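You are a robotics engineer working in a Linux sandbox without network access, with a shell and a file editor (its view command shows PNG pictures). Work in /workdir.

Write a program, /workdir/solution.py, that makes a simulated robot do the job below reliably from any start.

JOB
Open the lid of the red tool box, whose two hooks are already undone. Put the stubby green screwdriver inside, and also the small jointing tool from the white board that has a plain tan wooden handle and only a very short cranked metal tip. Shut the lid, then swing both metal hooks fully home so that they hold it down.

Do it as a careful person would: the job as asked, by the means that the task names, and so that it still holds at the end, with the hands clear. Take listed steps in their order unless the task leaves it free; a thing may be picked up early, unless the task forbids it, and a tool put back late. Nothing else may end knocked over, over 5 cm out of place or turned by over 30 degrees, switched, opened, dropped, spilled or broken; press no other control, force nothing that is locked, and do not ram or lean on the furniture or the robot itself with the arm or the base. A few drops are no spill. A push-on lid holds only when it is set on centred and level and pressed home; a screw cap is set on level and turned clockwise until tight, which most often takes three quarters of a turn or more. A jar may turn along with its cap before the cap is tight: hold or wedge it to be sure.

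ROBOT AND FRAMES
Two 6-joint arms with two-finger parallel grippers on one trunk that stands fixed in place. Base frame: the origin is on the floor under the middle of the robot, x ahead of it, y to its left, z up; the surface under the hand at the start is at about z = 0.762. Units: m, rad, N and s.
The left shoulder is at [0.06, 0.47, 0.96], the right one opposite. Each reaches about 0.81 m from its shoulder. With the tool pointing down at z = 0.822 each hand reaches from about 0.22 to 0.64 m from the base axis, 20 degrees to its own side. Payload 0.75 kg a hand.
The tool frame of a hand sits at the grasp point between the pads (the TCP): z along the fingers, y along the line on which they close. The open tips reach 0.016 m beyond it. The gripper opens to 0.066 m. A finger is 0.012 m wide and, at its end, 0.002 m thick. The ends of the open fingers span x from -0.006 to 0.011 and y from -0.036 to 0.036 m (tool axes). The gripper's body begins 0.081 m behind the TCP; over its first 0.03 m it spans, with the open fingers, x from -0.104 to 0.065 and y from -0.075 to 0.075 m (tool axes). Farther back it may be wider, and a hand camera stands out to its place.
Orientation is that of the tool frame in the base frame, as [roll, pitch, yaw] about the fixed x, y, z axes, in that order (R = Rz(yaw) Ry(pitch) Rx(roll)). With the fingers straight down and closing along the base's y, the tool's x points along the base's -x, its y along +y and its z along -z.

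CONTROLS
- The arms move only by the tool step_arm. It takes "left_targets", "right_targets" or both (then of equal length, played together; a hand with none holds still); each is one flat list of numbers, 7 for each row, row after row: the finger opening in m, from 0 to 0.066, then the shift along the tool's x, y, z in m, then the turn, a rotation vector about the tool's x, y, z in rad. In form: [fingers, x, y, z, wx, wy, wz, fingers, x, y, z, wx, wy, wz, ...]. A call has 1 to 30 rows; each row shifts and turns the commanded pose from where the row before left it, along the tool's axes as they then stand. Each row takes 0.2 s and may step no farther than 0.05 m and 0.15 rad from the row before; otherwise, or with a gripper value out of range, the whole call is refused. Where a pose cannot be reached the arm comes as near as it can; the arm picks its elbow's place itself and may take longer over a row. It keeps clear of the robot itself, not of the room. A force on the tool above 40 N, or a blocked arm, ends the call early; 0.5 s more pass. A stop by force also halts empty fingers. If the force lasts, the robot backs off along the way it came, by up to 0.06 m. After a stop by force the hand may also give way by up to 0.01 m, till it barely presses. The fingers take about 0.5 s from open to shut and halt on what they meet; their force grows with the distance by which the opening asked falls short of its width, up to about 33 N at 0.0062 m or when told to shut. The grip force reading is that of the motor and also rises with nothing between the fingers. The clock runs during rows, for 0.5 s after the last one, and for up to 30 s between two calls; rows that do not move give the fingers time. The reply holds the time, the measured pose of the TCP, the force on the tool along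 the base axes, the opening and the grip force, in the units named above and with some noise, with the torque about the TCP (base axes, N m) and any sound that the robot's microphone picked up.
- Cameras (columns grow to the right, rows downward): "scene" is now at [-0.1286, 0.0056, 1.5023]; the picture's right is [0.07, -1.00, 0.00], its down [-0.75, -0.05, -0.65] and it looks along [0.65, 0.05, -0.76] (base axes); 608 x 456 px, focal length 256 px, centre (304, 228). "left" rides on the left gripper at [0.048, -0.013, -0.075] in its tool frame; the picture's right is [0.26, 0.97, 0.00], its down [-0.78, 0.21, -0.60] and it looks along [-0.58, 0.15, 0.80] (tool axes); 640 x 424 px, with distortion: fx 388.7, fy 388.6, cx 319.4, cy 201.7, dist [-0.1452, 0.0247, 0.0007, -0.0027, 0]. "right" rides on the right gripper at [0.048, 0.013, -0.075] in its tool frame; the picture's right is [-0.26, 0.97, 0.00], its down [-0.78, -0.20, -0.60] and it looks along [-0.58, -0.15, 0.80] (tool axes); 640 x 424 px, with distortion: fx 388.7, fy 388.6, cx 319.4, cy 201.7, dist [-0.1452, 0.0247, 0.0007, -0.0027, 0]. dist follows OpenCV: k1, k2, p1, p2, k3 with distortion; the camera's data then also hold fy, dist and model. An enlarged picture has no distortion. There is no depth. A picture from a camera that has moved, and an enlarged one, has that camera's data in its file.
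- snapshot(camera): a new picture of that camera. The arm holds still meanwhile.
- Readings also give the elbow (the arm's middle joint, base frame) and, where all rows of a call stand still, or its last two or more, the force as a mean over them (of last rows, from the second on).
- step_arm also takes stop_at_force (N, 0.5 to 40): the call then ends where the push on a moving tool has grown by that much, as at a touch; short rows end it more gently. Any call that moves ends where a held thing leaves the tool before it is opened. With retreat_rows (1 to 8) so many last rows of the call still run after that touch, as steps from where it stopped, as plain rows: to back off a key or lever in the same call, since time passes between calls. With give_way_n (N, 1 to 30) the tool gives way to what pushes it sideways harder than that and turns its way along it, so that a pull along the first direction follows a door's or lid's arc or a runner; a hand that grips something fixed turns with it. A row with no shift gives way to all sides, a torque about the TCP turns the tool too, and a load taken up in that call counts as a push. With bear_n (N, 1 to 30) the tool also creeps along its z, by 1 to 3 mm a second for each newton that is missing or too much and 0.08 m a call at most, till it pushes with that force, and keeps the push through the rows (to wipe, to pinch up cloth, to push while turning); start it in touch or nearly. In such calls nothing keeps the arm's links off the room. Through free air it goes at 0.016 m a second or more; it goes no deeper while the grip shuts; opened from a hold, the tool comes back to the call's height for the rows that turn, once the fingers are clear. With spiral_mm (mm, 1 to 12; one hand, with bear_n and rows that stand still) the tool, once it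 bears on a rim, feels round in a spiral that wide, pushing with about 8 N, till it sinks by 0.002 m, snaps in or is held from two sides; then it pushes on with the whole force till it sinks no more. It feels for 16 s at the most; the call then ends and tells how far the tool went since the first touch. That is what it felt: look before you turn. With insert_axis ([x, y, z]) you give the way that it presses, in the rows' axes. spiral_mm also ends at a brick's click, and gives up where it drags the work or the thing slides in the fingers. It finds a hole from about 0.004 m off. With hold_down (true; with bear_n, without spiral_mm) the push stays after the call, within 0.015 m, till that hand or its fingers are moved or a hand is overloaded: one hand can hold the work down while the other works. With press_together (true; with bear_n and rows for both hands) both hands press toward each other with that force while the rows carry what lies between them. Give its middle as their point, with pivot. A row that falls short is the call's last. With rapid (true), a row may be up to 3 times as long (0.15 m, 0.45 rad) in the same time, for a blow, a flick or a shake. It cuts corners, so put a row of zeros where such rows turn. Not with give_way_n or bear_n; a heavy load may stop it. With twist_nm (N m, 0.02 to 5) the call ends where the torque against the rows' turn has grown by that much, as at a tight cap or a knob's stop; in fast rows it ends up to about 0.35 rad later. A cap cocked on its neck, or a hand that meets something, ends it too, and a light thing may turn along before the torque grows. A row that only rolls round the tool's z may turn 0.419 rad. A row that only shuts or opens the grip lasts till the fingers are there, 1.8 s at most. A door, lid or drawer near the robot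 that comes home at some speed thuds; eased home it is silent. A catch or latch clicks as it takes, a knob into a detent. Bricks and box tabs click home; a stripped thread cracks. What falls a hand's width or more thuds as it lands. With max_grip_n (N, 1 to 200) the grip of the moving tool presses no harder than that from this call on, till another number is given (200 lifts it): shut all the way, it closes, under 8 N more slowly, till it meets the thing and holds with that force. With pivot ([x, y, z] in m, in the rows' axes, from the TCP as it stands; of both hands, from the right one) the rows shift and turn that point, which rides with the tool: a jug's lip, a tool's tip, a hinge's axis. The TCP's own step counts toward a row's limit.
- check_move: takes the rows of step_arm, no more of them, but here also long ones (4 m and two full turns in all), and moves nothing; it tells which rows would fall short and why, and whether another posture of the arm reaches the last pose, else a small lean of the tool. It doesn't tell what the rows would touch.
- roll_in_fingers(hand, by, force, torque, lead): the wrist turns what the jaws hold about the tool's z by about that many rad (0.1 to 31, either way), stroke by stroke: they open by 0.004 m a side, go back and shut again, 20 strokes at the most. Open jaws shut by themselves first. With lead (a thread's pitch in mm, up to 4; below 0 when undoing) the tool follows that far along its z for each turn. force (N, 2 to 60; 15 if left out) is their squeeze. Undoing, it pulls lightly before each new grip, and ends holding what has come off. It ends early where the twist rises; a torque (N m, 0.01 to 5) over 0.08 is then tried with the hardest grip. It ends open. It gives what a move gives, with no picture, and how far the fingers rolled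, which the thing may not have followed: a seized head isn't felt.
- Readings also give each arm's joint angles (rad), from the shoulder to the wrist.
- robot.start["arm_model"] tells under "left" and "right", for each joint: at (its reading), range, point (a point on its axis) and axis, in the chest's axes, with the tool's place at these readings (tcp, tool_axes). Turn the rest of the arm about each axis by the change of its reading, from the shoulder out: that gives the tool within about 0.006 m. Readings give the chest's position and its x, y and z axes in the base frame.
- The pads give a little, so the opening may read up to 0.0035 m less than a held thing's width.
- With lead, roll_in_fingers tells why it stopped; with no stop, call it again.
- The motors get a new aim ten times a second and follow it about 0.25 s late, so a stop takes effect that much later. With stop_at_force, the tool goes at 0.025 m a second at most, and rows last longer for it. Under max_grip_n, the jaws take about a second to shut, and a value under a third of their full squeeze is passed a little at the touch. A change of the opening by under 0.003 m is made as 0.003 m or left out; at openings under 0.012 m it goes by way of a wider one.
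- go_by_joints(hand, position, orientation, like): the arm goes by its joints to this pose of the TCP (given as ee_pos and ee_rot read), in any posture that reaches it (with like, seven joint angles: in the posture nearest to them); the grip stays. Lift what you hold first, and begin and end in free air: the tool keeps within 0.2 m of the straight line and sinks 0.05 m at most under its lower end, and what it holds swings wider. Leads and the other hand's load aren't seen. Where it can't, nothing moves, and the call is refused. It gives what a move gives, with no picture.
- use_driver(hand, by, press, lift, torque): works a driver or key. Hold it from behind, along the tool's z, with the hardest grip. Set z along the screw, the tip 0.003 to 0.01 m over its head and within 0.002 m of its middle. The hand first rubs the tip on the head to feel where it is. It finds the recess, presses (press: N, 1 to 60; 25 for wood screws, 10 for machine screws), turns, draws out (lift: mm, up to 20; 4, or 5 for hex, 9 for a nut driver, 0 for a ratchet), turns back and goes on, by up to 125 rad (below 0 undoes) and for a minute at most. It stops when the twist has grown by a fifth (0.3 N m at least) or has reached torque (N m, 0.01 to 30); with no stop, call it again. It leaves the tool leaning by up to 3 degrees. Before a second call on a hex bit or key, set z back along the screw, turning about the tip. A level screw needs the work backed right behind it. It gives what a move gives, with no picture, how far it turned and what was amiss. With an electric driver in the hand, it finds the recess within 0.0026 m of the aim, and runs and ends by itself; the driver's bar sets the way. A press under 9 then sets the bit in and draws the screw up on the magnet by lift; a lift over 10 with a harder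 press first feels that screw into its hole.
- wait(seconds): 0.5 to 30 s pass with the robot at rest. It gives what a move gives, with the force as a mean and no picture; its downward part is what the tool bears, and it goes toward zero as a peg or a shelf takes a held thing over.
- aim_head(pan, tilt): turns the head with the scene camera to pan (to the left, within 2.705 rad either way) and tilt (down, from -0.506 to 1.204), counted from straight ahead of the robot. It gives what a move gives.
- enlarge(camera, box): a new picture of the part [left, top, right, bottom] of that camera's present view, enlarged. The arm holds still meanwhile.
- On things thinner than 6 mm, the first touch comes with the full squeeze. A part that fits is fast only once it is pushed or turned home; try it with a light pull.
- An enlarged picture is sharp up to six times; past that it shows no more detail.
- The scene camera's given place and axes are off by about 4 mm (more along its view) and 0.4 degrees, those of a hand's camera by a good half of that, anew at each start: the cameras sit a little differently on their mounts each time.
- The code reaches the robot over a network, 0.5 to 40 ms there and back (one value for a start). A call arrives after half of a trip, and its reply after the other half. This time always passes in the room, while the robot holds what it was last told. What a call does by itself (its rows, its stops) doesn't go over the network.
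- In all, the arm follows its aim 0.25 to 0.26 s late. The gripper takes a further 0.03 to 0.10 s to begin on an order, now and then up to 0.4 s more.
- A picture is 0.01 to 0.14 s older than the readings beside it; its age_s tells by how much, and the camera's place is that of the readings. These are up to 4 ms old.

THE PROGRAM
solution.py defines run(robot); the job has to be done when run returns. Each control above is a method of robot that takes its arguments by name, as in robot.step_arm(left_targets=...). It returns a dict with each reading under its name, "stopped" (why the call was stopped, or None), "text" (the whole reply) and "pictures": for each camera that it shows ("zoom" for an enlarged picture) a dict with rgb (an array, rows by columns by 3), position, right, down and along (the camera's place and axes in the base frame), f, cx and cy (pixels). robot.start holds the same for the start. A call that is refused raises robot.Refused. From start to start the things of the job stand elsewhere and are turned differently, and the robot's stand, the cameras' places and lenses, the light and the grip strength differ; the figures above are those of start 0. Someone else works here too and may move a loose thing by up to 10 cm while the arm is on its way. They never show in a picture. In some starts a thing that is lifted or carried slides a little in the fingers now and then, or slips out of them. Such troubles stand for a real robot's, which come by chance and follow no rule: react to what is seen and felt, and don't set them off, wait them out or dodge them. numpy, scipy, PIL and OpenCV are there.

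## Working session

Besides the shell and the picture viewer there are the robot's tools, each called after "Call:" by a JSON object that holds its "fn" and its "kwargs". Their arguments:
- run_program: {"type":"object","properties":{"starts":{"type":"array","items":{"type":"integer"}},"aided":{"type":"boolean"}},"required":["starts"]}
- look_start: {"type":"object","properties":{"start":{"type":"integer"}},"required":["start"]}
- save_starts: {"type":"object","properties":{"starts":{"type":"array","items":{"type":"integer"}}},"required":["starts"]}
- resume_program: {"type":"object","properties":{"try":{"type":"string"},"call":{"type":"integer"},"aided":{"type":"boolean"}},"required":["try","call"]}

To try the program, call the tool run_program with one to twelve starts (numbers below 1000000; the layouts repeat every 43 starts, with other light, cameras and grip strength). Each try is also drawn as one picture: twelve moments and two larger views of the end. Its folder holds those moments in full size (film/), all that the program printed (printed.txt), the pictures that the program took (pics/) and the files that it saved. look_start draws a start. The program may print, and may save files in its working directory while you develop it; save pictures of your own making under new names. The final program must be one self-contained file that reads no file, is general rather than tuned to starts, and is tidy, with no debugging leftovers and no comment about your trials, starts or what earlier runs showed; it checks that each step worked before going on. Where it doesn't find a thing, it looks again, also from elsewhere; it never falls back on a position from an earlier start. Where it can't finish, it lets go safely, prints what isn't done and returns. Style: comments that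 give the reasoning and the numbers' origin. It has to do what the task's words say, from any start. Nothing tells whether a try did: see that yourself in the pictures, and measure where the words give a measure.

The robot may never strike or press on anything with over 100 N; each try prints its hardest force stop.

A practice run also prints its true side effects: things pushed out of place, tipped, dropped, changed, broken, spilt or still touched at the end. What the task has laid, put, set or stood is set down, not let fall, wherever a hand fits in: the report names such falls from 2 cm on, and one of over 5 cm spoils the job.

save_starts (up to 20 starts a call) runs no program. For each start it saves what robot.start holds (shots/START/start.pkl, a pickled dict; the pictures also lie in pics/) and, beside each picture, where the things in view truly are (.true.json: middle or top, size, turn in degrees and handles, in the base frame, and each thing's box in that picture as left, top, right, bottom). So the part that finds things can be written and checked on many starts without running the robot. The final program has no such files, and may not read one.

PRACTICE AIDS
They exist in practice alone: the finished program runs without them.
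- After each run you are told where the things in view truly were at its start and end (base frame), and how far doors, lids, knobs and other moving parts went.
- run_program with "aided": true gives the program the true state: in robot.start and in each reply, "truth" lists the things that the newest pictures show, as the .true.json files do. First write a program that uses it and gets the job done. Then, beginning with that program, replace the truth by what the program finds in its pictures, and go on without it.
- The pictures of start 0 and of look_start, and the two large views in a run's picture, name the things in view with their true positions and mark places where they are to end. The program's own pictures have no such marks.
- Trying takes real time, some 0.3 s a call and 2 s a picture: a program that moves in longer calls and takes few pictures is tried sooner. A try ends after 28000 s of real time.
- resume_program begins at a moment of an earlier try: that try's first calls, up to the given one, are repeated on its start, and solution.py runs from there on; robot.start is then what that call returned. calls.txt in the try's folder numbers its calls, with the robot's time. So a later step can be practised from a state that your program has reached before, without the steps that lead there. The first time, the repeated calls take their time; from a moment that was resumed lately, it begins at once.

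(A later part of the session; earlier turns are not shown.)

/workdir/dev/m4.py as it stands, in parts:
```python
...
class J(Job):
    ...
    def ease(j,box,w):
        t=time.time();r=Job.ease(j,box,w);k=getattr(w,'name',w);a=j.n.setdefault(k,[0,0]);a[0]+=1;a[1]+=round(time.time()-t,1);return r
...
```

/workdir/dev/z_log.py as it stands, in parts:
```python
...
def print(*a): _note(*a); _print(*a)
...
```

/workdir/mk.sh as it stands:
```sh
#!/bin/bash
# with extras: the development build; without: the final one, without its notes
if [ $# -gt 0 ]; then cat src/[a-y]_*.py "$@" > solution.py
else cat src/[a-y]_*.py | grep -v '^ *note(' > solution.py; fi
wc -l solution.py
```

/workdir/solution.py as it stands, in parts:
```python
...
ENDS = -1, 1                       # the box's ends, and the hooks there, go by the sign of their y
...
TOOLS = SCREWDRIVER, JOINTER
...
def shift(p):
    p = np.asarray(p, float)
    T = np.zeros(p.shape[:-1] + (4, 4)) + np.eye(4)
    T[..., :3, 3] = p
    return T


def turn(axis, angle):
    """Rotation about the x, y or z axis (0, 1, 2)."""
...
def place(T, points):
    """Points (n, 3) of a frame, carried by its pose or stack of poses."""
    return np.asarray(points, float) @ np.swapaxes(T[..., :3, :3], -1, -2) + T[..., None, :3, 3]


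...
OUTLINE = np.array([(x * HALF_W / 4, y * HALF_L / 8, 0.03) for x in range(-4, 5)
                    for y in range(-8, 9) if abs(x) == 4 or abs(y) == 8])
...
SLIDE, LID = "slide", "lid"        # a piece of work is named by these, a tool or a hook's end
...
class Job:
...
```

Call:
{"fn": "run_program", "kwargs": {"starts": [1000,1007,1013,1019,1026,1031,1038,1044,1051,1059,1066,1070]}}

```text
start 1000: the program ran to its end; ended at 387 s after 188 calls; force stops 0; side effects: none; picture: runs/046_start1000/film.png
truly, at the start (base frame, m): tool box lid middle [0.384, 0.049, 0.915], turned to -0.0 degrees (shut 0.0, open 105.0); stubby screwdriver middle [0.38, 0.41, 0.939], turned -90.0 degrees; tool box middle [0.384, 0.049, 0.822], turned -78.0 degrees; short jointer middle [0.674, -0.233, 0.792], turned 67.0 degrees; right tool box hook middle [0.312, -0.113, 0.869], turned to 50.3 degrees (shut 0.0, open 80.0); left tool box hook middle [0.252, 0.166, 0.869], turned to 50.3 degrees (shut 0.0, open 80.0); lid middle [0.38, 0.41, 0.921], turned -90.0 degrees; emulsion tin middle [0.38, 0.41, 0.84], turned -90.0 degrees
truly, at the end (base frame, m): tool box lid middle [0.388, 0.057, 0.915], turned to -0.0 degrees (shut 0.0, open 105.0); tool box middle [0.388, 0.057, 0.822], turned -78.0 degrees; right tool box hook middle [0.311, -0.081, 0.889], turned to 0.0 degrees (shut 0.0, open 80.0); left tool box hook middle [0.261, 0.152, 0.889], turned to 0.0 degrees (shut 0.0, open 80.0); lid middle [0.38, 0.41, 0.921], turned -90.0 degrees; emulsion tin middle [0.38, 0.41, 0.84], turned -90.0 degrees
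truly, parts that move: tool box lid turns from 0 (shut) to 105 (open) degrees: -0 at the start, -0 to 105 on the way, -0 at the end; right tool box hook turns from 0 (shut) to 80 (open) degrees: 50.3 at the start, -0 to 52 on the way, 0 at the end; left tool box hook turns from 0 (shut) to 80 (open) degrees: 50.3 at the start, -0 to 51.9 on the way, 0 at the end; safety drawer slides from 0 (shut) to 330 (open) mm: 0 at the start, 0 to 0 on the way, 0 at the end
Both tools are in the box, the lid is shut and both hooks are home. The box stands 1.1 cm from its place.

start 1007: the program ran to its end; ended at 395 s after 189 calls; force stops 0; side effects: none; picture: runs/046_start1007/film.png
truly, at the start (base frame, m): tool box lid middle [0.435, -0.023, 0.915], turned to -0.0 degrees (shut 0.0, open 105.0); stubby screwdriver middle [0.38, 0.31, 0.939], turned -90.0 degrees; tool box middle [0.436, -0.023, 0.822], turned -88.0 degrees; short jointer middle [0.674, -0.333, 0.792], turned 67.0 degrees; right tool box hook middle [0.337, -0.17, 0.87], turned to 50.0 degrees (shut 0.0, open 80.0); left tool box hook middle [0.326, 0.115, 0.869], turned to 50.9 degrees (shut 0.0, open 80.0); lid middle [0.38, 0.31, 0.921], turned -90.0 degrees; emulsion tin middle [0.38, 0.31, 0.84], turned -90.0 degrees
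truly, at the end (base frame, m): tool box lid middle [0.44, -0.029, 0.915], turned to -0.0 degrees (shut 0.0, open 105.0); tool box middle [0.44, -0.029, 0.822], turned -89.0 degrees; right tool box hook middle [0.337, -0.149, 0.889], turned to 0.0 degrees (shut 0.0, open 80.0); left tool box hook middle [0.334, 0.089, 0.889], turned to 0.0 degrees (shut 0.0, open 80.0); lid middle [0.38, 0.31, 0.921], turned -90.0 degrees; emulsion tin middle [0.38, 0.31, 0.84], turned -90.0 degrees
truly, parts that move: tool box lid turns from 0 (shut) to 105 (open) degrees: -0 at the start, -0 to 105 on the way, -0 at the end; right tool box hook turns from 0 (shut) to 80 (open) degrees: 50 at the start, -0 to 52.4 on the way, 0 at the end; left tool box hook turns from 0 (shut) to 80 (open) degrees: 50.9 at the start, -0 to 52.6 on the way, 0 at the end
Both tools are in the box, the lid is shut and both hooks are home. The box stands 0.5 cm from its place.

start 1013: the program ran to its end; ended at 394 s after 189 calls; force stops 0; side effects: none; picture: runs/046_start1013/film.png
truly, at the start (base frame, m): tool box lid middle [0.41, -0.056, 0.916], turned to -0.0 degrees (shut 0.0, open 105.0); stubby screwdriver middle [0.38, 0.26, 0.939], turned -90.0 degrees; tool box middle [0.411, -0.056, 0.823], turned -73.0 degrees; short jointer middle [0.674, -0.383, 0.792], turned 67.0 degrees; right tool box hook middle [0.353, -0.223, 0.869], turned to 50.0 degrees (shut 0.0, open 80.0); left tool box hook middle [0.268, 0.049, 0.869], turned to 50.4 degrees (shut 0.0, open 80.0); lid middle [0.38, 0.26, 0.921], turned -90.0 degrees; emulsion tin middle [0.38, 0.26, 0.84], turned -90.0 degrees
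truly, at the end (base frame, m): tool box lid middle [0.417, -0.058, 0.916], turned to -0.0 degrees (shut 0.0, open 105.0); tool box middle [0.418, -0.059, 0.822], turned -74.0 degrees; right tool box hook middle [0.351, -0.202, 0.89], turned to 0.0 degrees (shut 0.0, open 80.0); left tool box hook middle [0.284, 0.026, 0.889], turned to 0.0 degrees (shut 0.0, open 80.0); lid middle [0.38, 0.26, 0.921], turned -90.0 degrees
truly, parts that move: tool box lid turns from 0 (shut) to 105 (open) degrees: -0 at the start, -0 to 105 on the way, -0 at the end; right tool box hook turns from 0 (shut) to 80 (open) degrees: 50 at the start, -0 to 51.9 on the way, 0 at the end; left tool box hook turns from 0 (shut) to 80 (open) degrees: 50.4 at the start, -0 to 52.1 on the way, 0 at the end; safety drawer slides from 0 (shut) to 330 (open) mm: 0 at the start, 0 to 0 on the way, 0 at the end
Both tools are in the box, the lid is shut and both hooks are home. The box stands 1.8 cm from its place.

start 1019: the program ran to its end; ended at 396 s after 189 calls; force stops 0; side effects: none; picture: runs/046_start1019/film.png
truly, at the start (base frame, m): tool box lid middle [0.32, -0.05, 0.915], turned to -0.0 degrees (shut 0.0, open 105.0); stubby screwdriver middle [0.38, 0.26, 0.939], turned -90.0 degrees; tool box middle [0.32, -0.05, 0.822], turned -89.0 degrees; short jointer middle [0.674, -0.383, 0.792], turned 67.0 degrees; right tool box hook middle [0.217, -0.194, 0.869], turned to 50.3 degrees (shut 0.0, open 80.0); left tool box hook middle [0.214, 0.091, 0.869], turned to 50.3 degrees (shut 0.0, open 80.0); lid middle [0.38, 0.26, 0.921], turned -90.0 degrees; emulsion tin middle [0.38, 0.26, 0.84], turned -90.0 degrees
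truly, at the end (base frame, m): tool box lid middle [0.321, -0.05, 0.915], turned to -0.0 degrees (shut 0.0, open 105.0); tool box middle [0.322, -0.05, 0.822], turned -89.0 degrees; right tool box hook middle [0.219, -0.17, 0.889], turned to 0.0 degrees (shut 0.0, open 80.0); left tool box hook middle [0.215, 0.068, 0.889], turned to 0.0 degrees (shut 0.0, open 80.0); lid middle [0.38, 0.26, 0.921], turned -90.0 degrees
truly, parts that move: tool box lid turns from 0 (shut) to 105 (open) degrees: -0 at the start, -0 to 105 on the way, -0 at the end; right tool box hook turns from 0 (shut) to 80 (open) degrees: 50.3 at the start, -0 to 52.1 on the way, 0 at the end; left tool box hook turns from 0 (shut) to 80 (open) degrees: 50.3 at the start, -0 to 52.1 on the way, 0 at the end
Both tools are in the box, the lid is shut and both hooks are home. The box stands 1.1 cm from its place.

start 1026: the program ran to its end; ended at 404 s after 194 calls; force stops 0; side effects: none; picture: runs/046_start1026/film.png
truly, at the start (base frame, m): tool box lid middle [0.358, 0.018, 0.915], turned to -0.0 degrees (shut 0.0, open 105.0); stubby screwdriver middle [0.38, 0.36, 0.939], turned -90.0 degrees; tool box middle [0.358, 0.018, 0.822], turned -106.0 degrees; short jointer middle [0.674, -0.283, 0.792], turned 67.0 degrees; right tool box hook middle [0.219, -0.091, 0.869], turned to 50.3 degrees (shut 0.0, open 80.0); left tool box hook middle [0.296, 0.184, 0.869], turned to 50.3 degrees (shut 0.0, open 80.0); lid middle [0.38, 0.36, 0.921], turned -90.0 degrees; emulsion tin middle [0.38, 0.36, 0.84], turned -90.0 degrees; tan rag middle [0.563, -0.064, 0.765], its own corners [[0.588, 0.028, 0.769], [0.509, -0.094, 0.763], [0.59, -0.152, 0.767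], [0.51, -0.032, 0.763]], 62% lying open
truly, at the end (base frame, m): tool box lid middle [0.364, 0.027, 0.915], turned to -0.0 degrees (shut 0.0, open 105.0); tool box middle [0.364, 0.027, 0.822], turned -106.0 degrees; right tool box hook middle [0.232, -0.059, 0.889], turned to 0.0 degrees (shut 0.0, open 80.0); left tool box hook middle [0.296, 0.17, 0.889], turned to 0.0 degrees (shut 0.0, open 80.0); lid middle [0.38, 0.36, 0.921], turned -90.0 degrees; emulsion tin middle [0.38, 0.36, 0.84], turned -90.0 degrees
truly, parts that move: tool box lid turns from 0 (shut) to 105 (open) degrees: -0 at the start, -0 to 105 on the way, -0 at the end; right tool box hook turns from 0 (shut) to 80 (open) degrees: 50.3 at the start, -0 to 52 on the way, 0 at the end; left tool box hook turns from 0 (shut) to 80 (open) degrees: 50.3 at the start, -0 to 51.9 on the way, 0 at the end; safety drawer slides from 0 (shut) to 330 (open) mm: 0 at the start, 0 to 0 on the way, 0 at the end; fixings drawer slides from 0 (shut) to 330 (open) mm: 0 at the start, 0 to 0 on the way, 0 at the end
Both tools are in the box, the lid is shut and both hooks are home. The box stands 1.1 cm from its place.

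start 1031: the program ran to its end; ended at 400 s after 191 calls; force stops 0; side effects: none; picture: runs/046_start1031/film.png
truly, at the start (base frame, m): tool box lid middle [0.347, -0.074, 0.915], turned to -0.0 degrees (shut 0.0, open 105.0); stubby screwdriver middle [0.38, 0.31, 0.939], turned -90.0 degrees; tool box middle [0.347, -0.074, 0.822], turned -96.0 degrees; short jointer middle [0.674, -0.333, 0.792], turned 67.0 degrees; right tool box hook middle [0.229, -0.205, 0.869], turned to 50.3 degrees (shut 0.0, open 80.0); left tool box hook middle [0.258, 0.078, 0.869], turned to 50.3 degrees (shut 0.0, open 80.0); lid middle [0.38, 0.31, 0.921], turned -90.0 degrees; emulsion tin middle [0.38, 0.31, 0.84], turned -90.0 degrees; tan rag middle [0.563, -0.114, 0.765], its own corners [[0.588, -0.022, 0.769], [0.509, -0.144, 0.763], [0.59, -0.202, 0.767], [0.51, -0.082, 0.763]], 62% lying open
truly, at the end (base frame, m): tool box lid middle [0.353, -0.078, 0.915], turned to -0.0 degrees (shut 0.0, open 105.0); tool box middle [0.353, -0.078, 0.822], turned -96.0 degrees; right tool box hook middle [0.237, -0.185, 0.889], turned to 0.0 degrees (shut 0.0, open 80.0); left tool box hook middle [0.262, 0.052, 0.889], turned to 0.0 degrees (shut 0.0, open 80.0); lid middle [0.38, 0.31, 0.921], turned -90.0 degrees; emulsion tin middle [0.38, 0.31, 0.84], turned -90.0 degrees
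truly, parts that move: tool box lid turns from 0 (shut) to 105 (open) degrees: -0 at the start, -0 to 105 on the way, -0 at the end; right tool box hook turns from 0 (shut) to 80 (open) degrees: 50.3 at the start, -0 to 52.2 on the way, 0 at the end; left tool box hook turns from 0 (shut) to 80 (open) degrees: 50.3 at the start, -0 to 52.1 on the way, 0 at the end
Both tools are in the box, the lid is shut and both hooks are home. The box stands 0.6 cm from its place.

start 1038: the program ran to its end; ended at 497 s after 226 calls; force stops 0; side effects: tool box was pushed out of place; picture: runs/046_start1038/film.png
truly, at the start (base frame, m): tool box lid middle [0.415, -0.211, 0.915], turned to -0.0 degrees (shut 0.0, open 105.0); stubby screwdriver middle [0.43, 0.16, 0.939], turned -90.0 degrees; tool box middle [0.415, -0.211, 0.822], turned 127.0 degrees; short jointer middle [0.724, -0.483, 0.792], turned 67.0 degrees; lid middle [0.43, 0.16, 0.921], turned -90.0 degrees
truly, at the end (base frame, m): tool box lid middle [0.365, -0.197, 0.915], turned to -0.0 degrees (shut 0.0, open 105.0); tool box middle [0.365, -0.197, 0.822], turned 117.0 degrees; right tool box hook middle [0.405, -0.044, 0.889], turned to 0.0 degrees (shut 0.0, open 80.0); left tool box hook middle [0.511, -0.257, 0.889], turned to 0.0 degrees (shut 0.0, open 80.0)
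truly, parts that move: tool box lid turns from 0 (shut) to 105 (open) degrees: -0 at the start, -0 to 105 on the way, -0 at the end; right tool box hook turns from 0 (shut) to 80 (open) degrees: 50.4 at the start, -0 to 52.7 on the way, 0 at the end; left tool box hook turns from 0 (shut) to 80 (open) degrees: 50.2 at the start, -0 to 52.3 on the way, 0 at the end; safety drawer slides from 0 (shut) to 330 (open) mm: 0 at the start, 0 to 0 on the way, 0 at the end; fixings drawer slides from 0 (shut) to 330 (open) mm: 0 at the start, 0 to 0 on the way, 0 at the end
Trying again, as a hook is not fully home.
Both tools are in the box, the lid is shut and both hooks are home. The box stands 4.7 cm from its place.

start 1044: the program ran to its end; ended at 363 s after 172 calls; force stops 0; side effects: none; picture: runs/046_start1044/film.png
truly, at the start (base frame, m): tool box lid middle [0.406, -0.103, 0.915], turned to -0.0 degrees (shut 0.0, open 105.0); stubby screwdriver middle [0.38, 0.31, 0.939], turned -90.0 degrees; tool box middle [0.407, -0.103, 0.822], turned -115.0 degrees; short jointer middle [0.674, -0.333, 0.792], turned 67.0 degrees; right tool box hook middle [0.252, -0.189, 0.869], turned to 50.4 degrees (shut 0.0, open 80.0); left tool box hook middle [0.372, 0.07, 0.869], turned to 50.2 degrees (shut 0.0, open 80.0); lid middle [0.38, 0.31, 0.921], turned -90.0 degrees; emulsion tin middle [0.38, 0.31, 0.84], turned -90.0 degrees
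truly, at the end (base frame, m): tool box lid middle [0.408, -0.101, 0.915], turned to -0.0 degrees (shut 0.0, open 105.0); tool box middle [0.409, -0.101, 0.822], turned -115.0 degrees; right tool box hook middle [0.263, -0.164, 0.889], turned to 0.0 degrees (shut 0.0, open 80.0); left tool box hook middle [0.365, 0.051, 0.889], turned to 0.0 degrees (shut 0.0, open 80.0); lid middle [0.38, 0.31, 0.921], turned -90.0 degrees; emulsion tin middle [0.38, 0.31, 0.84], turned -90.0 degrees
truly, parts that move: tool box lid turns from 0 (shut) to 105 (open) degrees: -0 at the start, -0 to 105 on the way, -0 at the end; right tool box hook turns from 0 (shut) to 80 (open) degrees: 50.4 at the start, -0 to 51.5 on the way, 0 at the end; left tool box hook turns from 0 (shut) to 80 (open) degrees: 50.2 at the start, -0 to 51.2 on the way, 0 at the end
Both tools are in the box, the lid is shut and both hooks are home. The box stands 0.2 cm from its place.

start 1051: the program ran to its end; ended at 386 s after 186 calls; force stops 0; side effects: none; picture: runs/046_start1051/film.png
truly, at the start (base frame, m): tool box lid middle [0.373, -0.114, 0.915], turned to -0.0 degrees (shut 0.0, open 105.0); stubby screwdriver middle [0.38, 0.31, 0.939], turned -90.0 degrees; tool box middle [0.373, -0.114, 0.822], turned -96.0 degrees; short jointer middle [0.674, -0.333, 0.792], turned 67.0 degrees; right tool box hook middle [0.254, -0.245, 0.869], turned to 50.3 degrees (shut 0.0, open 80.0); left tool box hook middle [0.285, 0.039, 0.869], turned to 50.3 degrees (shut 0.0, open 80.0); lid middle [0.38, 0.31, 0.921], turned -90.0 degrees; emulsion tin middle [0.38, 0.31, 0.84], turned -90.0 degrees; tan rag middle [0.563, -0.114, 0.765], its own corners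 [[0.588, -0.022, 0.769], [0.509, -0.144, 0.763], [0.59, -0.202, 0.767], [0.51, -0.082, 0.763]], 62% lying open
truly, at the end (base frame, m): tool box lid middle [0.379, -0.114, 0.915], turned to -0.0 degrees (shut 0.0, open 105.0); tool box middle [0.379, -0.114, 0.822], turned -97.0 degrees; right tool box hook middle [0.262, -0.221, 0.889], turned to 0.0 degrees (shut 0.0, open 80.0); left tool box hook middle [0.289, 0.016, 0.889], turned to 0.0 degrees (shut 0.0, open 80.0); lid middle [0.38, 0.31, 0.921], turned -90.0 degrees; emulsion tin middle [0.38, 0.31, 0.84], turned -90.0 degrees
truly, parts that move: tool box lid turns from 0 (shut) to 105 (open) degrees: -0 at the start, -0 to 105 on the way, -0 at the end; right tool box hook turns from 0 (shut) to 80 (open) degrees: 50.3 at the start, -0 to 51.9 on the way, 0 at the end; left tool box hook turns from 0 (shut) to 80 (open) degrees: 50.3 at the start, -0 to 51.9 on the way, 0 at the end
Both tools are in the box, the lid is shut and both hooks are home. The box stands 0.8 cm from its place.

start 1059: the program ran to its end; ended at 398 s after 191 calls; force stops 0; side effects: none; picture: runs/046_start1059/film.png
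truly, at the start (base frame, m): tool box lid middle [0.406, -0.111, 0.915], turned to -0.0 degrees (shut 0.0, open 105.0); stubby screwdriver middle [0.38, 0.26, 0.939], turned -90.0 degrees; tool box middle [0.406, -0.111, 0.822], turned -79.0 degrees; short jointer middle [0.674, -0.383, 0.792], turned 67.0 degrees; right tool box hook middle [0.331, -0.272, 0.869], turned to 50.3 degrees (shut 0.0, open 80.0); left tool box hook middle [0.276, 0.009, 0.869], turned to 51.1 degrees (shut 0.0, open 80.0); lid middle [0.38, 0.26, 0.921], turned -90.0 degrees; emulsion tin middle [0.38, 0.26, 0.84], turned -90.0 degrees
truly, at the end (base frame, m): tool box lid middle [0.411, -0.11, 0.915], turned to -0.0 degrees (shut 0.0, open 105.0); tool box middle [0.412, -0.11, 0.822], turned -79.0 degrees; right tool box hook middle [0.331, -0.246, 0.889], turned to 0.0 degrees (shut 0.0, open 80.0); left tool box hook middle [0.287, -0.012, 0.889], turned to 0.0 degrees (shut 0.0, open 80.0); lid middle [0.38, 0.26, 0.921], turned -90.0 degrees
truly, parts that move: tool box lid turns from 0 (shut) to 105 (open) degrees: -0 at the start, -0 to 105 on the way, -0 at the end; right tool box hook turns from 0 (shut) to 80 (open) degrees: 50.3 at the start, -0 to 52.2 on the way, 0 at the end; left tool box hook turns from 0 (shut) to 80 (open) degrees: 51.1 at the start, -0 to 52.9 on the way, 0 at the end; safety drawer slides from 0 (shut) to 330 (open) mm: 0 at the start, 0 to 0 on the way, 0 at the end
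Both tools are in the box, the lid is shut and both hooks are home. The box stands 1.4 cm from its place.

start 1066: the program ran to its end; ended at 561 s after 268 calls; force stops 0; side effects: none; picture: runs/046_start1066/film.png
truly, at the start (base frame, m): tool box lid middle [0.365, -0.082, 0.915], turned to -0.0 degrees (shut 0.0, open 105.0); stubby screwdriver middle [0.38, 0.26, 0.939], turned -90.0 degrees; tool box middle [0.365, -0.082, 0.822], turned 112.0 degrees; short jointer middle [0.674, -0.383, 0.792], turned 67.0 degrees; right tool box hook middle [0.408, 0.09, 0.87], turned to 50.2 degrees (shut 0.0, open 80.0); lid middle [0.38, 0.26, 0.921], turned -90.0 degrees; emulsion tin middle [0.38, 0.26, 0.84], turned -90.0 degrees
truly, at the end (base frame, m): tool box lid middle [0.366, -0.086, 0.915], turned to -0.0 degrees (shut 0.0, open 105.0); tool box middle [0.366, -0.087, 0.822], turned 111.0 degrees; right tool box hook middle [0.42, 0.062, 0.889], turned to 0.0 degrees (shut 0.0, open 80.0); left tool box hook middle [0.506, -0.16, 0.889], turned to 0.0 degrees (shut 0.0, open 80.0); lid middle [0.38, 0.26, 0.921], turned -90.0 degrees
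truly, parts that move: tool box lid turns from 0 (shut) to 105 (open) degrees: -0 at the start, -0 to 105 on the way, -0 at the end; right tool box hook turns from 0 (shut) to 80 (open) degrees: 50.2 at the start, -0 to 51.7 on the way, 0 at the end; left tool box hook turns from 0 (shut) to 80 (open) degrees: 50 at the start, -0 to 51.4 on the way, 0 at the end; safety drawer slides from 0 (shut) to 330 (open) mm: 0 at the start, 0 to 0 on the way, 0 at the end
Trying again, as stopped in row 5 (right hand): the held thing left the tool; the commanded pose is now the measured one.
Both tools are in the box, the lid is shut and both hooks are home. The box stands 0.7 cm from its place.

start 1070: the program ran to its end; ended at 400 s after 187 calls; force stops 0; side effects: none; picture: runs/046_start1070/film.png
truly, at the start (base frame, m): tool box lid middle [0.373, -0.072, 0.915], turned to -0.0 degrees (shut 0.0, open 105.0); stubby screwdriver middle [0.38, 0.26, 0.939], turned -90.0 degrees; tool box middle [0.373, -0.072, 0.822], turned -89.0 degrees; short jointer middle [0.674, -0.383, 0.792], turned 67.0 degrees; right tool box hook middle [0.272, -0.217, 0.869], turned to 50.3 degrees (shut 0.0, open 80.0); left tool box hook middle [0.265, 0.068, 0.869], turned to 50.3 degrees (shut 0.0, open 80.0); lid middle [0.38, 0.26, 0.921], turned -90.0 degrees; emulsion tin middle [0.38, 0.26, 0.84], turned -90.0 degrees
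truly, at the end (base frame, m): tool box lid middle [0.375, -0.071, 0.915], turned to -0.0 degrees (shut 0.0, open 105.0); tool box middle [0.376, -0.071, 0.822], turned -89.0 degrees; right tool box hook middle [0.273, -0.192, 0.889], turned to 0.0 degrees (shut 0.0, open 80.0); left tool box hook middle [0.269, 0.047, 0.889], turned to 0.0 degrees (shut 0.0, open 80.0); lid middle [0.38, 0.26, 0.921], turned -90.0 degrees
truly, parts that move: tool box lid turns from 0 (shut) to 105 (open) degrees: -0 at the start, -0 to 105 on the way, -0 at the end; right tool box hook turns from 0 (shut) to 80 (open) degrees: 50.3 at the start, -0 to 52.2 on the way, 0 at the end; left tool box hook turns from 0 (shut) to 80 (open) degrees: 50.3 at the start, -0 to 52.1 on the way, 0 at the end
Both tools are in the box, the lid is shut and both hooks are home. The box stands 0.7 cm from its place.
```

```bash
cd /workdir && cp solution.py final_v1.py && ./mk.sh dev/z_log.py; cd dev; cat > h8.py <<'E'
from lib import *
from m4 import J
j=J(6)
for dx,dy in [(-20,0),(-30,0),(-20,-20),(-20,20),(-10,0),(-40,0)][int(sys.argv[1])::2]:
    line='%3d %3d'%(dx,dy)
    for yaw in (-12,-18,-24):
        b=shift([dx/1000,dy/1000,0])@j.home@turn(2,np.radians(yaw))
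        line+=' |'+''.join('%4.0f'%max(Job.ease(j,b,w)*1000,-99) for w in (SLIDE,LID,*TOOLS,*ENDS))+' f%.0f'%((place(b,OUTLINE)[:,0].min()-place(j.home,OUTLINE)[:,0].min())*1000)
    print(line,flush=True)
E
export OMP_NUM_THREADS=1; python h8.py 0 > /tmp/a0 & python h8.py 1 > /tmp/a1; wait; cat /tmp/a0 /tmp/a1
```

```text
2178 solution.py
-20   0 |  25  11   9  10   1   6 f6 |  25  17   8  10  10   2 f21 |  25  10   7  11  17  -1 f39
-20 -20 |  25  12  -3   2   0   9 f6 |  25  12  -3   5  10   8 f21 |  25   8  -4   6  15   8 f39
-10   0 |  25  13   7   8  -1   5 f16 |  25  11   7   9   9   1 f31 |  25  10   4  12  15  -2 f49
-30   0 |  26  19  10   9   3   8 f-4 |  25  19   9   9  13   3 f11 |  25  10   8  11  18   1 f29
-20  20 |  26  12  12   9   2   3 f6 |  25  10  12  10  11   5 f21 |  25   9  11  12  15  -1 f39
-40   0 |  26  19  11   9   9   8 f-14 |  25  19  10   9  15   7 f1 |  25   9  10  10  20   2 f19
```

Call:
{"fn": "run_program", "kwargs": {"starts": [1038], "aided": true}}

```text
start 1038: the program ran to its end; ended at 495 s after 223 calls; force stops 0; side effects: tool box was pushed out of place; picture: runs/047_start1038/film.png
truly, at the start (base frame, m): tool box lid middle [0.415, -0.211, 0.915], turned to -0.0 degrees (shut 0.0, open 105.0); stubby screwdriver middle [0.43, 0.16, 0.939], turned -90.0 degrees; tool box middle [0.415, -0.211, 0.822], turned 127.0 degrees; short jointer middle [0.724, -0.483, 0.792], turned 67.0 degrees; lid middle [0.43, 0.16, 0.921], turned -90.0 degrees
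truly, at the end (base frame, m): tool box lid middle [0.367, -0.197, 0.915], turned to -0.0 degrees (shut 0.0, open 105.0); tool box middle [0.366, -0.197, 0.822], turned 117.0 degrees; right tool box hook middle [0.406, -0.044, 0.889], turned to 0.0 degrees (shut 0.0, open 80.0); left tool box hook middle [0.513, -0.257, 0.889], turned to 0.0 degrees (shut 0.0, open 80.0)
truly, parts that move: tool box lid turns from 0 (shut) to 105 (open) degrees: -0 at the start, -0 to 105 on the way, -0 at the end; right tool box hook turns from 0 (shut) to 80 (open) degrees: 50.4 at the start, -0 to 52.8 on the way, 0 at the end; left tool box hook turns from 0 (shut) to 80 (open) degrees: 50.2 at the start, -0 to 52.7 on the way, 0 at the end; safety drawer slides from 0 (shut) to 330 (open) mm: 0 at the start, 0 to 0 on the way, 0 at the end; fixings drawer slides from 0 (shut) to 330 (open) mm: 0 at the start, 0 to 0 on the way, 0 at the end
Trying again, as a hook is not fully home.
Both tools are in the box, the lid is shut and both hooks are home. The box stands 4.6 cm from its place.
```

```bash
cd /workdir; ls; ls runs | tail -5; cat runs/047_start1038/notes.txt | head -120
```

```text
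__pycache__
dev
final_v1.py
hk.sh
mk.sh
mont.py
n.sh
pics
r.sh
runs
shots
sl.sh
solution.py
src
start0
tab.py
view
046_start1051
046_start1059
046_start1066
046_start1070
047_start1038
[0] > survey
[5] tin 0.84054077 [0.42  0.161]
[5] lid [1.02]
[6]   learn 0 True 0 box [ 0.414 -0.208] 36.8 (array([-1.2,  2.7]), 'lid', -0.0)
[7]   learn 0 True 0 box [ 0.415 -0.209] 216.8 (array([0. , 1.8]), 'lid', -0.0)
[7] front [(0.3100000023841858, 0.25999999046325684, 2), (0.3799999952316284, 0.2800000011920929, -1)]
[7] > calibrate
[10]   learn -1 True 0 box [ 0.414 -0.213] 36.7 (array([-0.5, -2. ]), 'lid', -0.0)
[13]   learn -1 True 0 box [ 0.415 -0.212] 36.5 (array([ 0.1, -1.3]), 'lid', -0.0)
[18]   learn 1 True 0 box [ 0.417 -0.211] 36.6 (array([ 2.1, -0.1]), 'lid', -0.0)
[21]   learn 1 True 0 box [ 0.418 -0.211] 36.7 (array([3.4, 0.1]), 'lid', -0.0)
[23] > survey
[24] tin 0.8365387 [0.428 0.159]
[24] lid [1.03 0.71]
[25]   learn 0 True 0 box [ 0.418 -0.211] 36.8 (array([ 3.4, -0.1]), 'lid', -0.0)
[25] > find screwdriver
[26]   match 0 0.8 [0.432 0.18  0.94  4.64  0.   ]
[29]   confirm 0.81 [0.432 0.181 0.94  4.731 0.   ] 0.9392 69.0
[29] > survey
[32] tin 0.83599794 [0.427 0.159]
[32] lid [1.03 0.71]
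[33]   learn 0 True 0 box [ 0.418 -0.211] 36.8 (array([ 3.5, -0.1]), 'lid', -0.0)
[33] > find jointer
[34]   match 0 0.6 [ 0.708 -0.497  0.784  1.054  0.   ]
[37]   confirm 0.69 [ 0.701 -0.486  0.793  1.098  0.   ] 0.7938 57.0
[37] > survey
[40] tin 0.8371905 [0.428 0.159]
[40] lid [1.03 0.71]
[41]   learn 0 True 0 box [ 0.418 -0.211] 36.8 (array([ 3.5, -0.1]), 'lid', -0.0)
[41] > open_lid
[41] > take_handle 1
[45]   learn 1 True 0 box [ 0.419 -0.211] 36.9 (array([ 4.3, -0. ]), 'lid', -0.0)
[47]   settle 1 1.0
[53] > survey
[56] tin 0.83830833 [0.428 0.159]
[56] lid [0.86 1.06]
[57]   learn 0 True 0 box [ 0.419 -0.212] 36.4 (array([5.2, 0.6]), 'lid', 105.0)
[57] room 5 1 [-34.  29. -12.]
[57] > slide_box
[61]   learn 1 True 0 box [ 0.419 -0.212] 36.4 (array([5.4, 0.7]), 'lid', 105.0)
[63]   settle 1 1.9
[64] pinch 1 0.0038 [  -1. -198.   98.]
[68]   learn -1 True 0 box [ 0.42  -0.213] 36.4 (array([4.8, 0.4]), 'lid', 105.0)
[70]   settle -1 0.9
[71] pinch -1 0.0048 [ -1. 199.  97.]
[72]   truth tool box [0.414, -0.212, 0.822] -> [0.374, -0.208, 0.822] 114.0
[76] > survey
[81] tin 0.8400973 [0.427 0.159]
[81] lid [0.89 1.08]
[82]   learn 0 True 0 box [ 0.378 -0.207] 24.4 (array([4.4, 0.5]), 'lid', 105.0)
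[82] room 5 7 False
[82] > stow screwdriver
[82] > pick screwdriver
[86]   learn -1 True 0 box [ 0.378 -0.208] 24.5 (array([4.1, 0.4]), 'lid', 105.0)
[86]   spot 0.9 [ 0.436  0.181  0.94  -1.577  0.   ] [-0.2  3.6 -0. ]
[89]   learn -1 True 0 box [ 0.378 -0.208] 24.6 (array([3.8, 0.3]), 'lid', 105.0)
[89]   spot 0.72 [ 0.434  0.185  0.94  -1.603  0.   ] [-4.1 -1.6 -0.2]
[90]   settle -1 1.7
[91]   learn -1 True 0 box [ 0.378 -0.208] 24.6 (array([3.8, 0.3]), 'lid', 105.0)
[91]   spot 0.59 [ 0.434  0.188  0.94  -1.594  0.   ] [-2.5 -0.  -0.2]
[93]   settle -1 0.9
[94] lower [-0.1  0.4 -0.8]
[95] grip screwdriver 0.0341
[96]   truth stubby screwdriver [0.432, 0.159, 0.94] -> [0.431, 0.162, 1.008] -93.0
[96] > put
[98]   truth stubby screwdriver [0.431, 0.162, 1.009] -> [0.337, -0.137, 0.949] -68.0
[99]   learn -1 True 0 box [ 0.378 -0.208] 24.6 (array([3.8, 0.2]), 'lid', 105.0)
[100]   truth stubby screwdriver [0.337, -0.137, 0.949] -> [0.343, -0.134, 0.946] -67.0
[100]   settle -1 2.2
[101]   truth stubby screwdriver [0.343, -0.134, 0.946] -> [0.362, -0.182, 0.796] -68.0
[101] lower [-1.   0.6  0.2]
[103]   truth stubby screwdriver [0.362, -0.182, 0.796] -> [0.369, -0.19, 0.782] -68.0
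[108]   learn -1 True 0 box [ 0.378 -0.208] 24.6 (array([3.8, 0. ]), 'lid', 105.0)
[108]   inside 0.82 [ 0.365 -0.171  0.782  5.084  0.   ]
[108] > survey
[111] tin 0.838864 [0.427 0.157]
[111] lid [0.89 1.08]
[112]   learn 0 True 0 box [ 0.378 -0.208] 24.5 (array([4., 0.]), 'lid', 105.0)
[112] room 4 6 False
[112] > stow jointer
[112] > pick jointer
[116]   learn 1 False 0 box [ 0.378 -0.208] 24.5 (array([4., 0.]), 'lid', 105.0)
[116]   spot 0.61 [ 0.697 -0.487  0.793  1.11   0.   ] [-2.4  2.4 -0.5]
[119]   learn 1 False 0 box [ 0.378 -0.208] 24.5 (array([4., 0.]), 'lid', 105.0)
[119]   spot 0.45 [ 0.7   -0.486  0.793  1.09   0.   ] [ 1.7 -1.9  0.4]
[120]   settle 1 2.4
[121]   learn 1 False 0 box [ 0.378 -0.208] 24.5 (array([4., 0.]), 'lid', 105.0)
[121]   spot 0.43 [ 0.7   -0.487  0.793  1.059  0.   ] [-1.1 -0.5  0.1]
[123]   settle 1 1.9
[124] lower [-0.5  0.3 -1.3]
[125]   truth short jointer [0.724, -0.483, 0.792] -> [0.733, -0.492, 0.793] 54.0
[125] grip jointer 0.0218
[126]   truth short jointer [0.733, -0.492, 0.793] -> [0.73, -0.492, 0.857] 53.0
[126] > put
[128]   truth short jointer [0.73, -0.493, 0.858] -> [0.325, -0.164, 0.954] 147.0
[129]   learn 1 True 0 box [ 0.378 -0.208] 24.5 (array([4. , 0.1]), 'lid', 105.0)
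[130]   settle 1 1.2
[131]   truth short jointer [0.323, -0.166, 0.957] -> [0.325, -0.164, 0.807] 148.0
[131] lower [1.2 1.  1.3]
[134]   truth short jointer [0.323, -0.165, 0.804] -> [0.332, -0.166, 0.778] 145.0
[139]   learn 1 True 0 box [ 0.378 -0.208] 24.5 (array([4., 0.]), 'lid', 105.0)
[139]   inside 0.72 [ 0.337 -0.198  0.778  2.467  0.   ]
[139] > survey
[142] tin 0.8412922 [0.427 0.157]
[142] lid [0.89 1.08]
[143]   learn 0 True 0 box [ 0.378 -0.208] 24.5 (array([4.1, 0.1]), 'lid', 105.0)
[143] room 3 7 False
[143] > shut_lid
[147]   learn -1 True 0 box [ 0.378 -0.208] 24.5 (array([ 4.4, -0.2]), 'lid', 105.0)
[152] > take_handle 1
[156]   learn 1 True 0 box [ 0.38  -0.206] 24.7 (array([6.1, 1.8]), 'lid', 26.4)
[158]   settle 1 0.6
[166] TEXT heard: thud
[167] > survey
[170] tin 0.8429066 [0.428 0.157]
[170] lid [1.05 0.75]
[171]   learn 0 True 0 box [ 0.379 -0.208] 24.6 (array([ 4.6, -0.3]), 'lid', -0.0)
[171] > shut_hook -1
[175]   learn 1 True 0 box [ 0.378 -0.208] 24.5 (array([ 4.1, -0.5]), 'lid', -0.0)
[177]   settle 1 2.9
```

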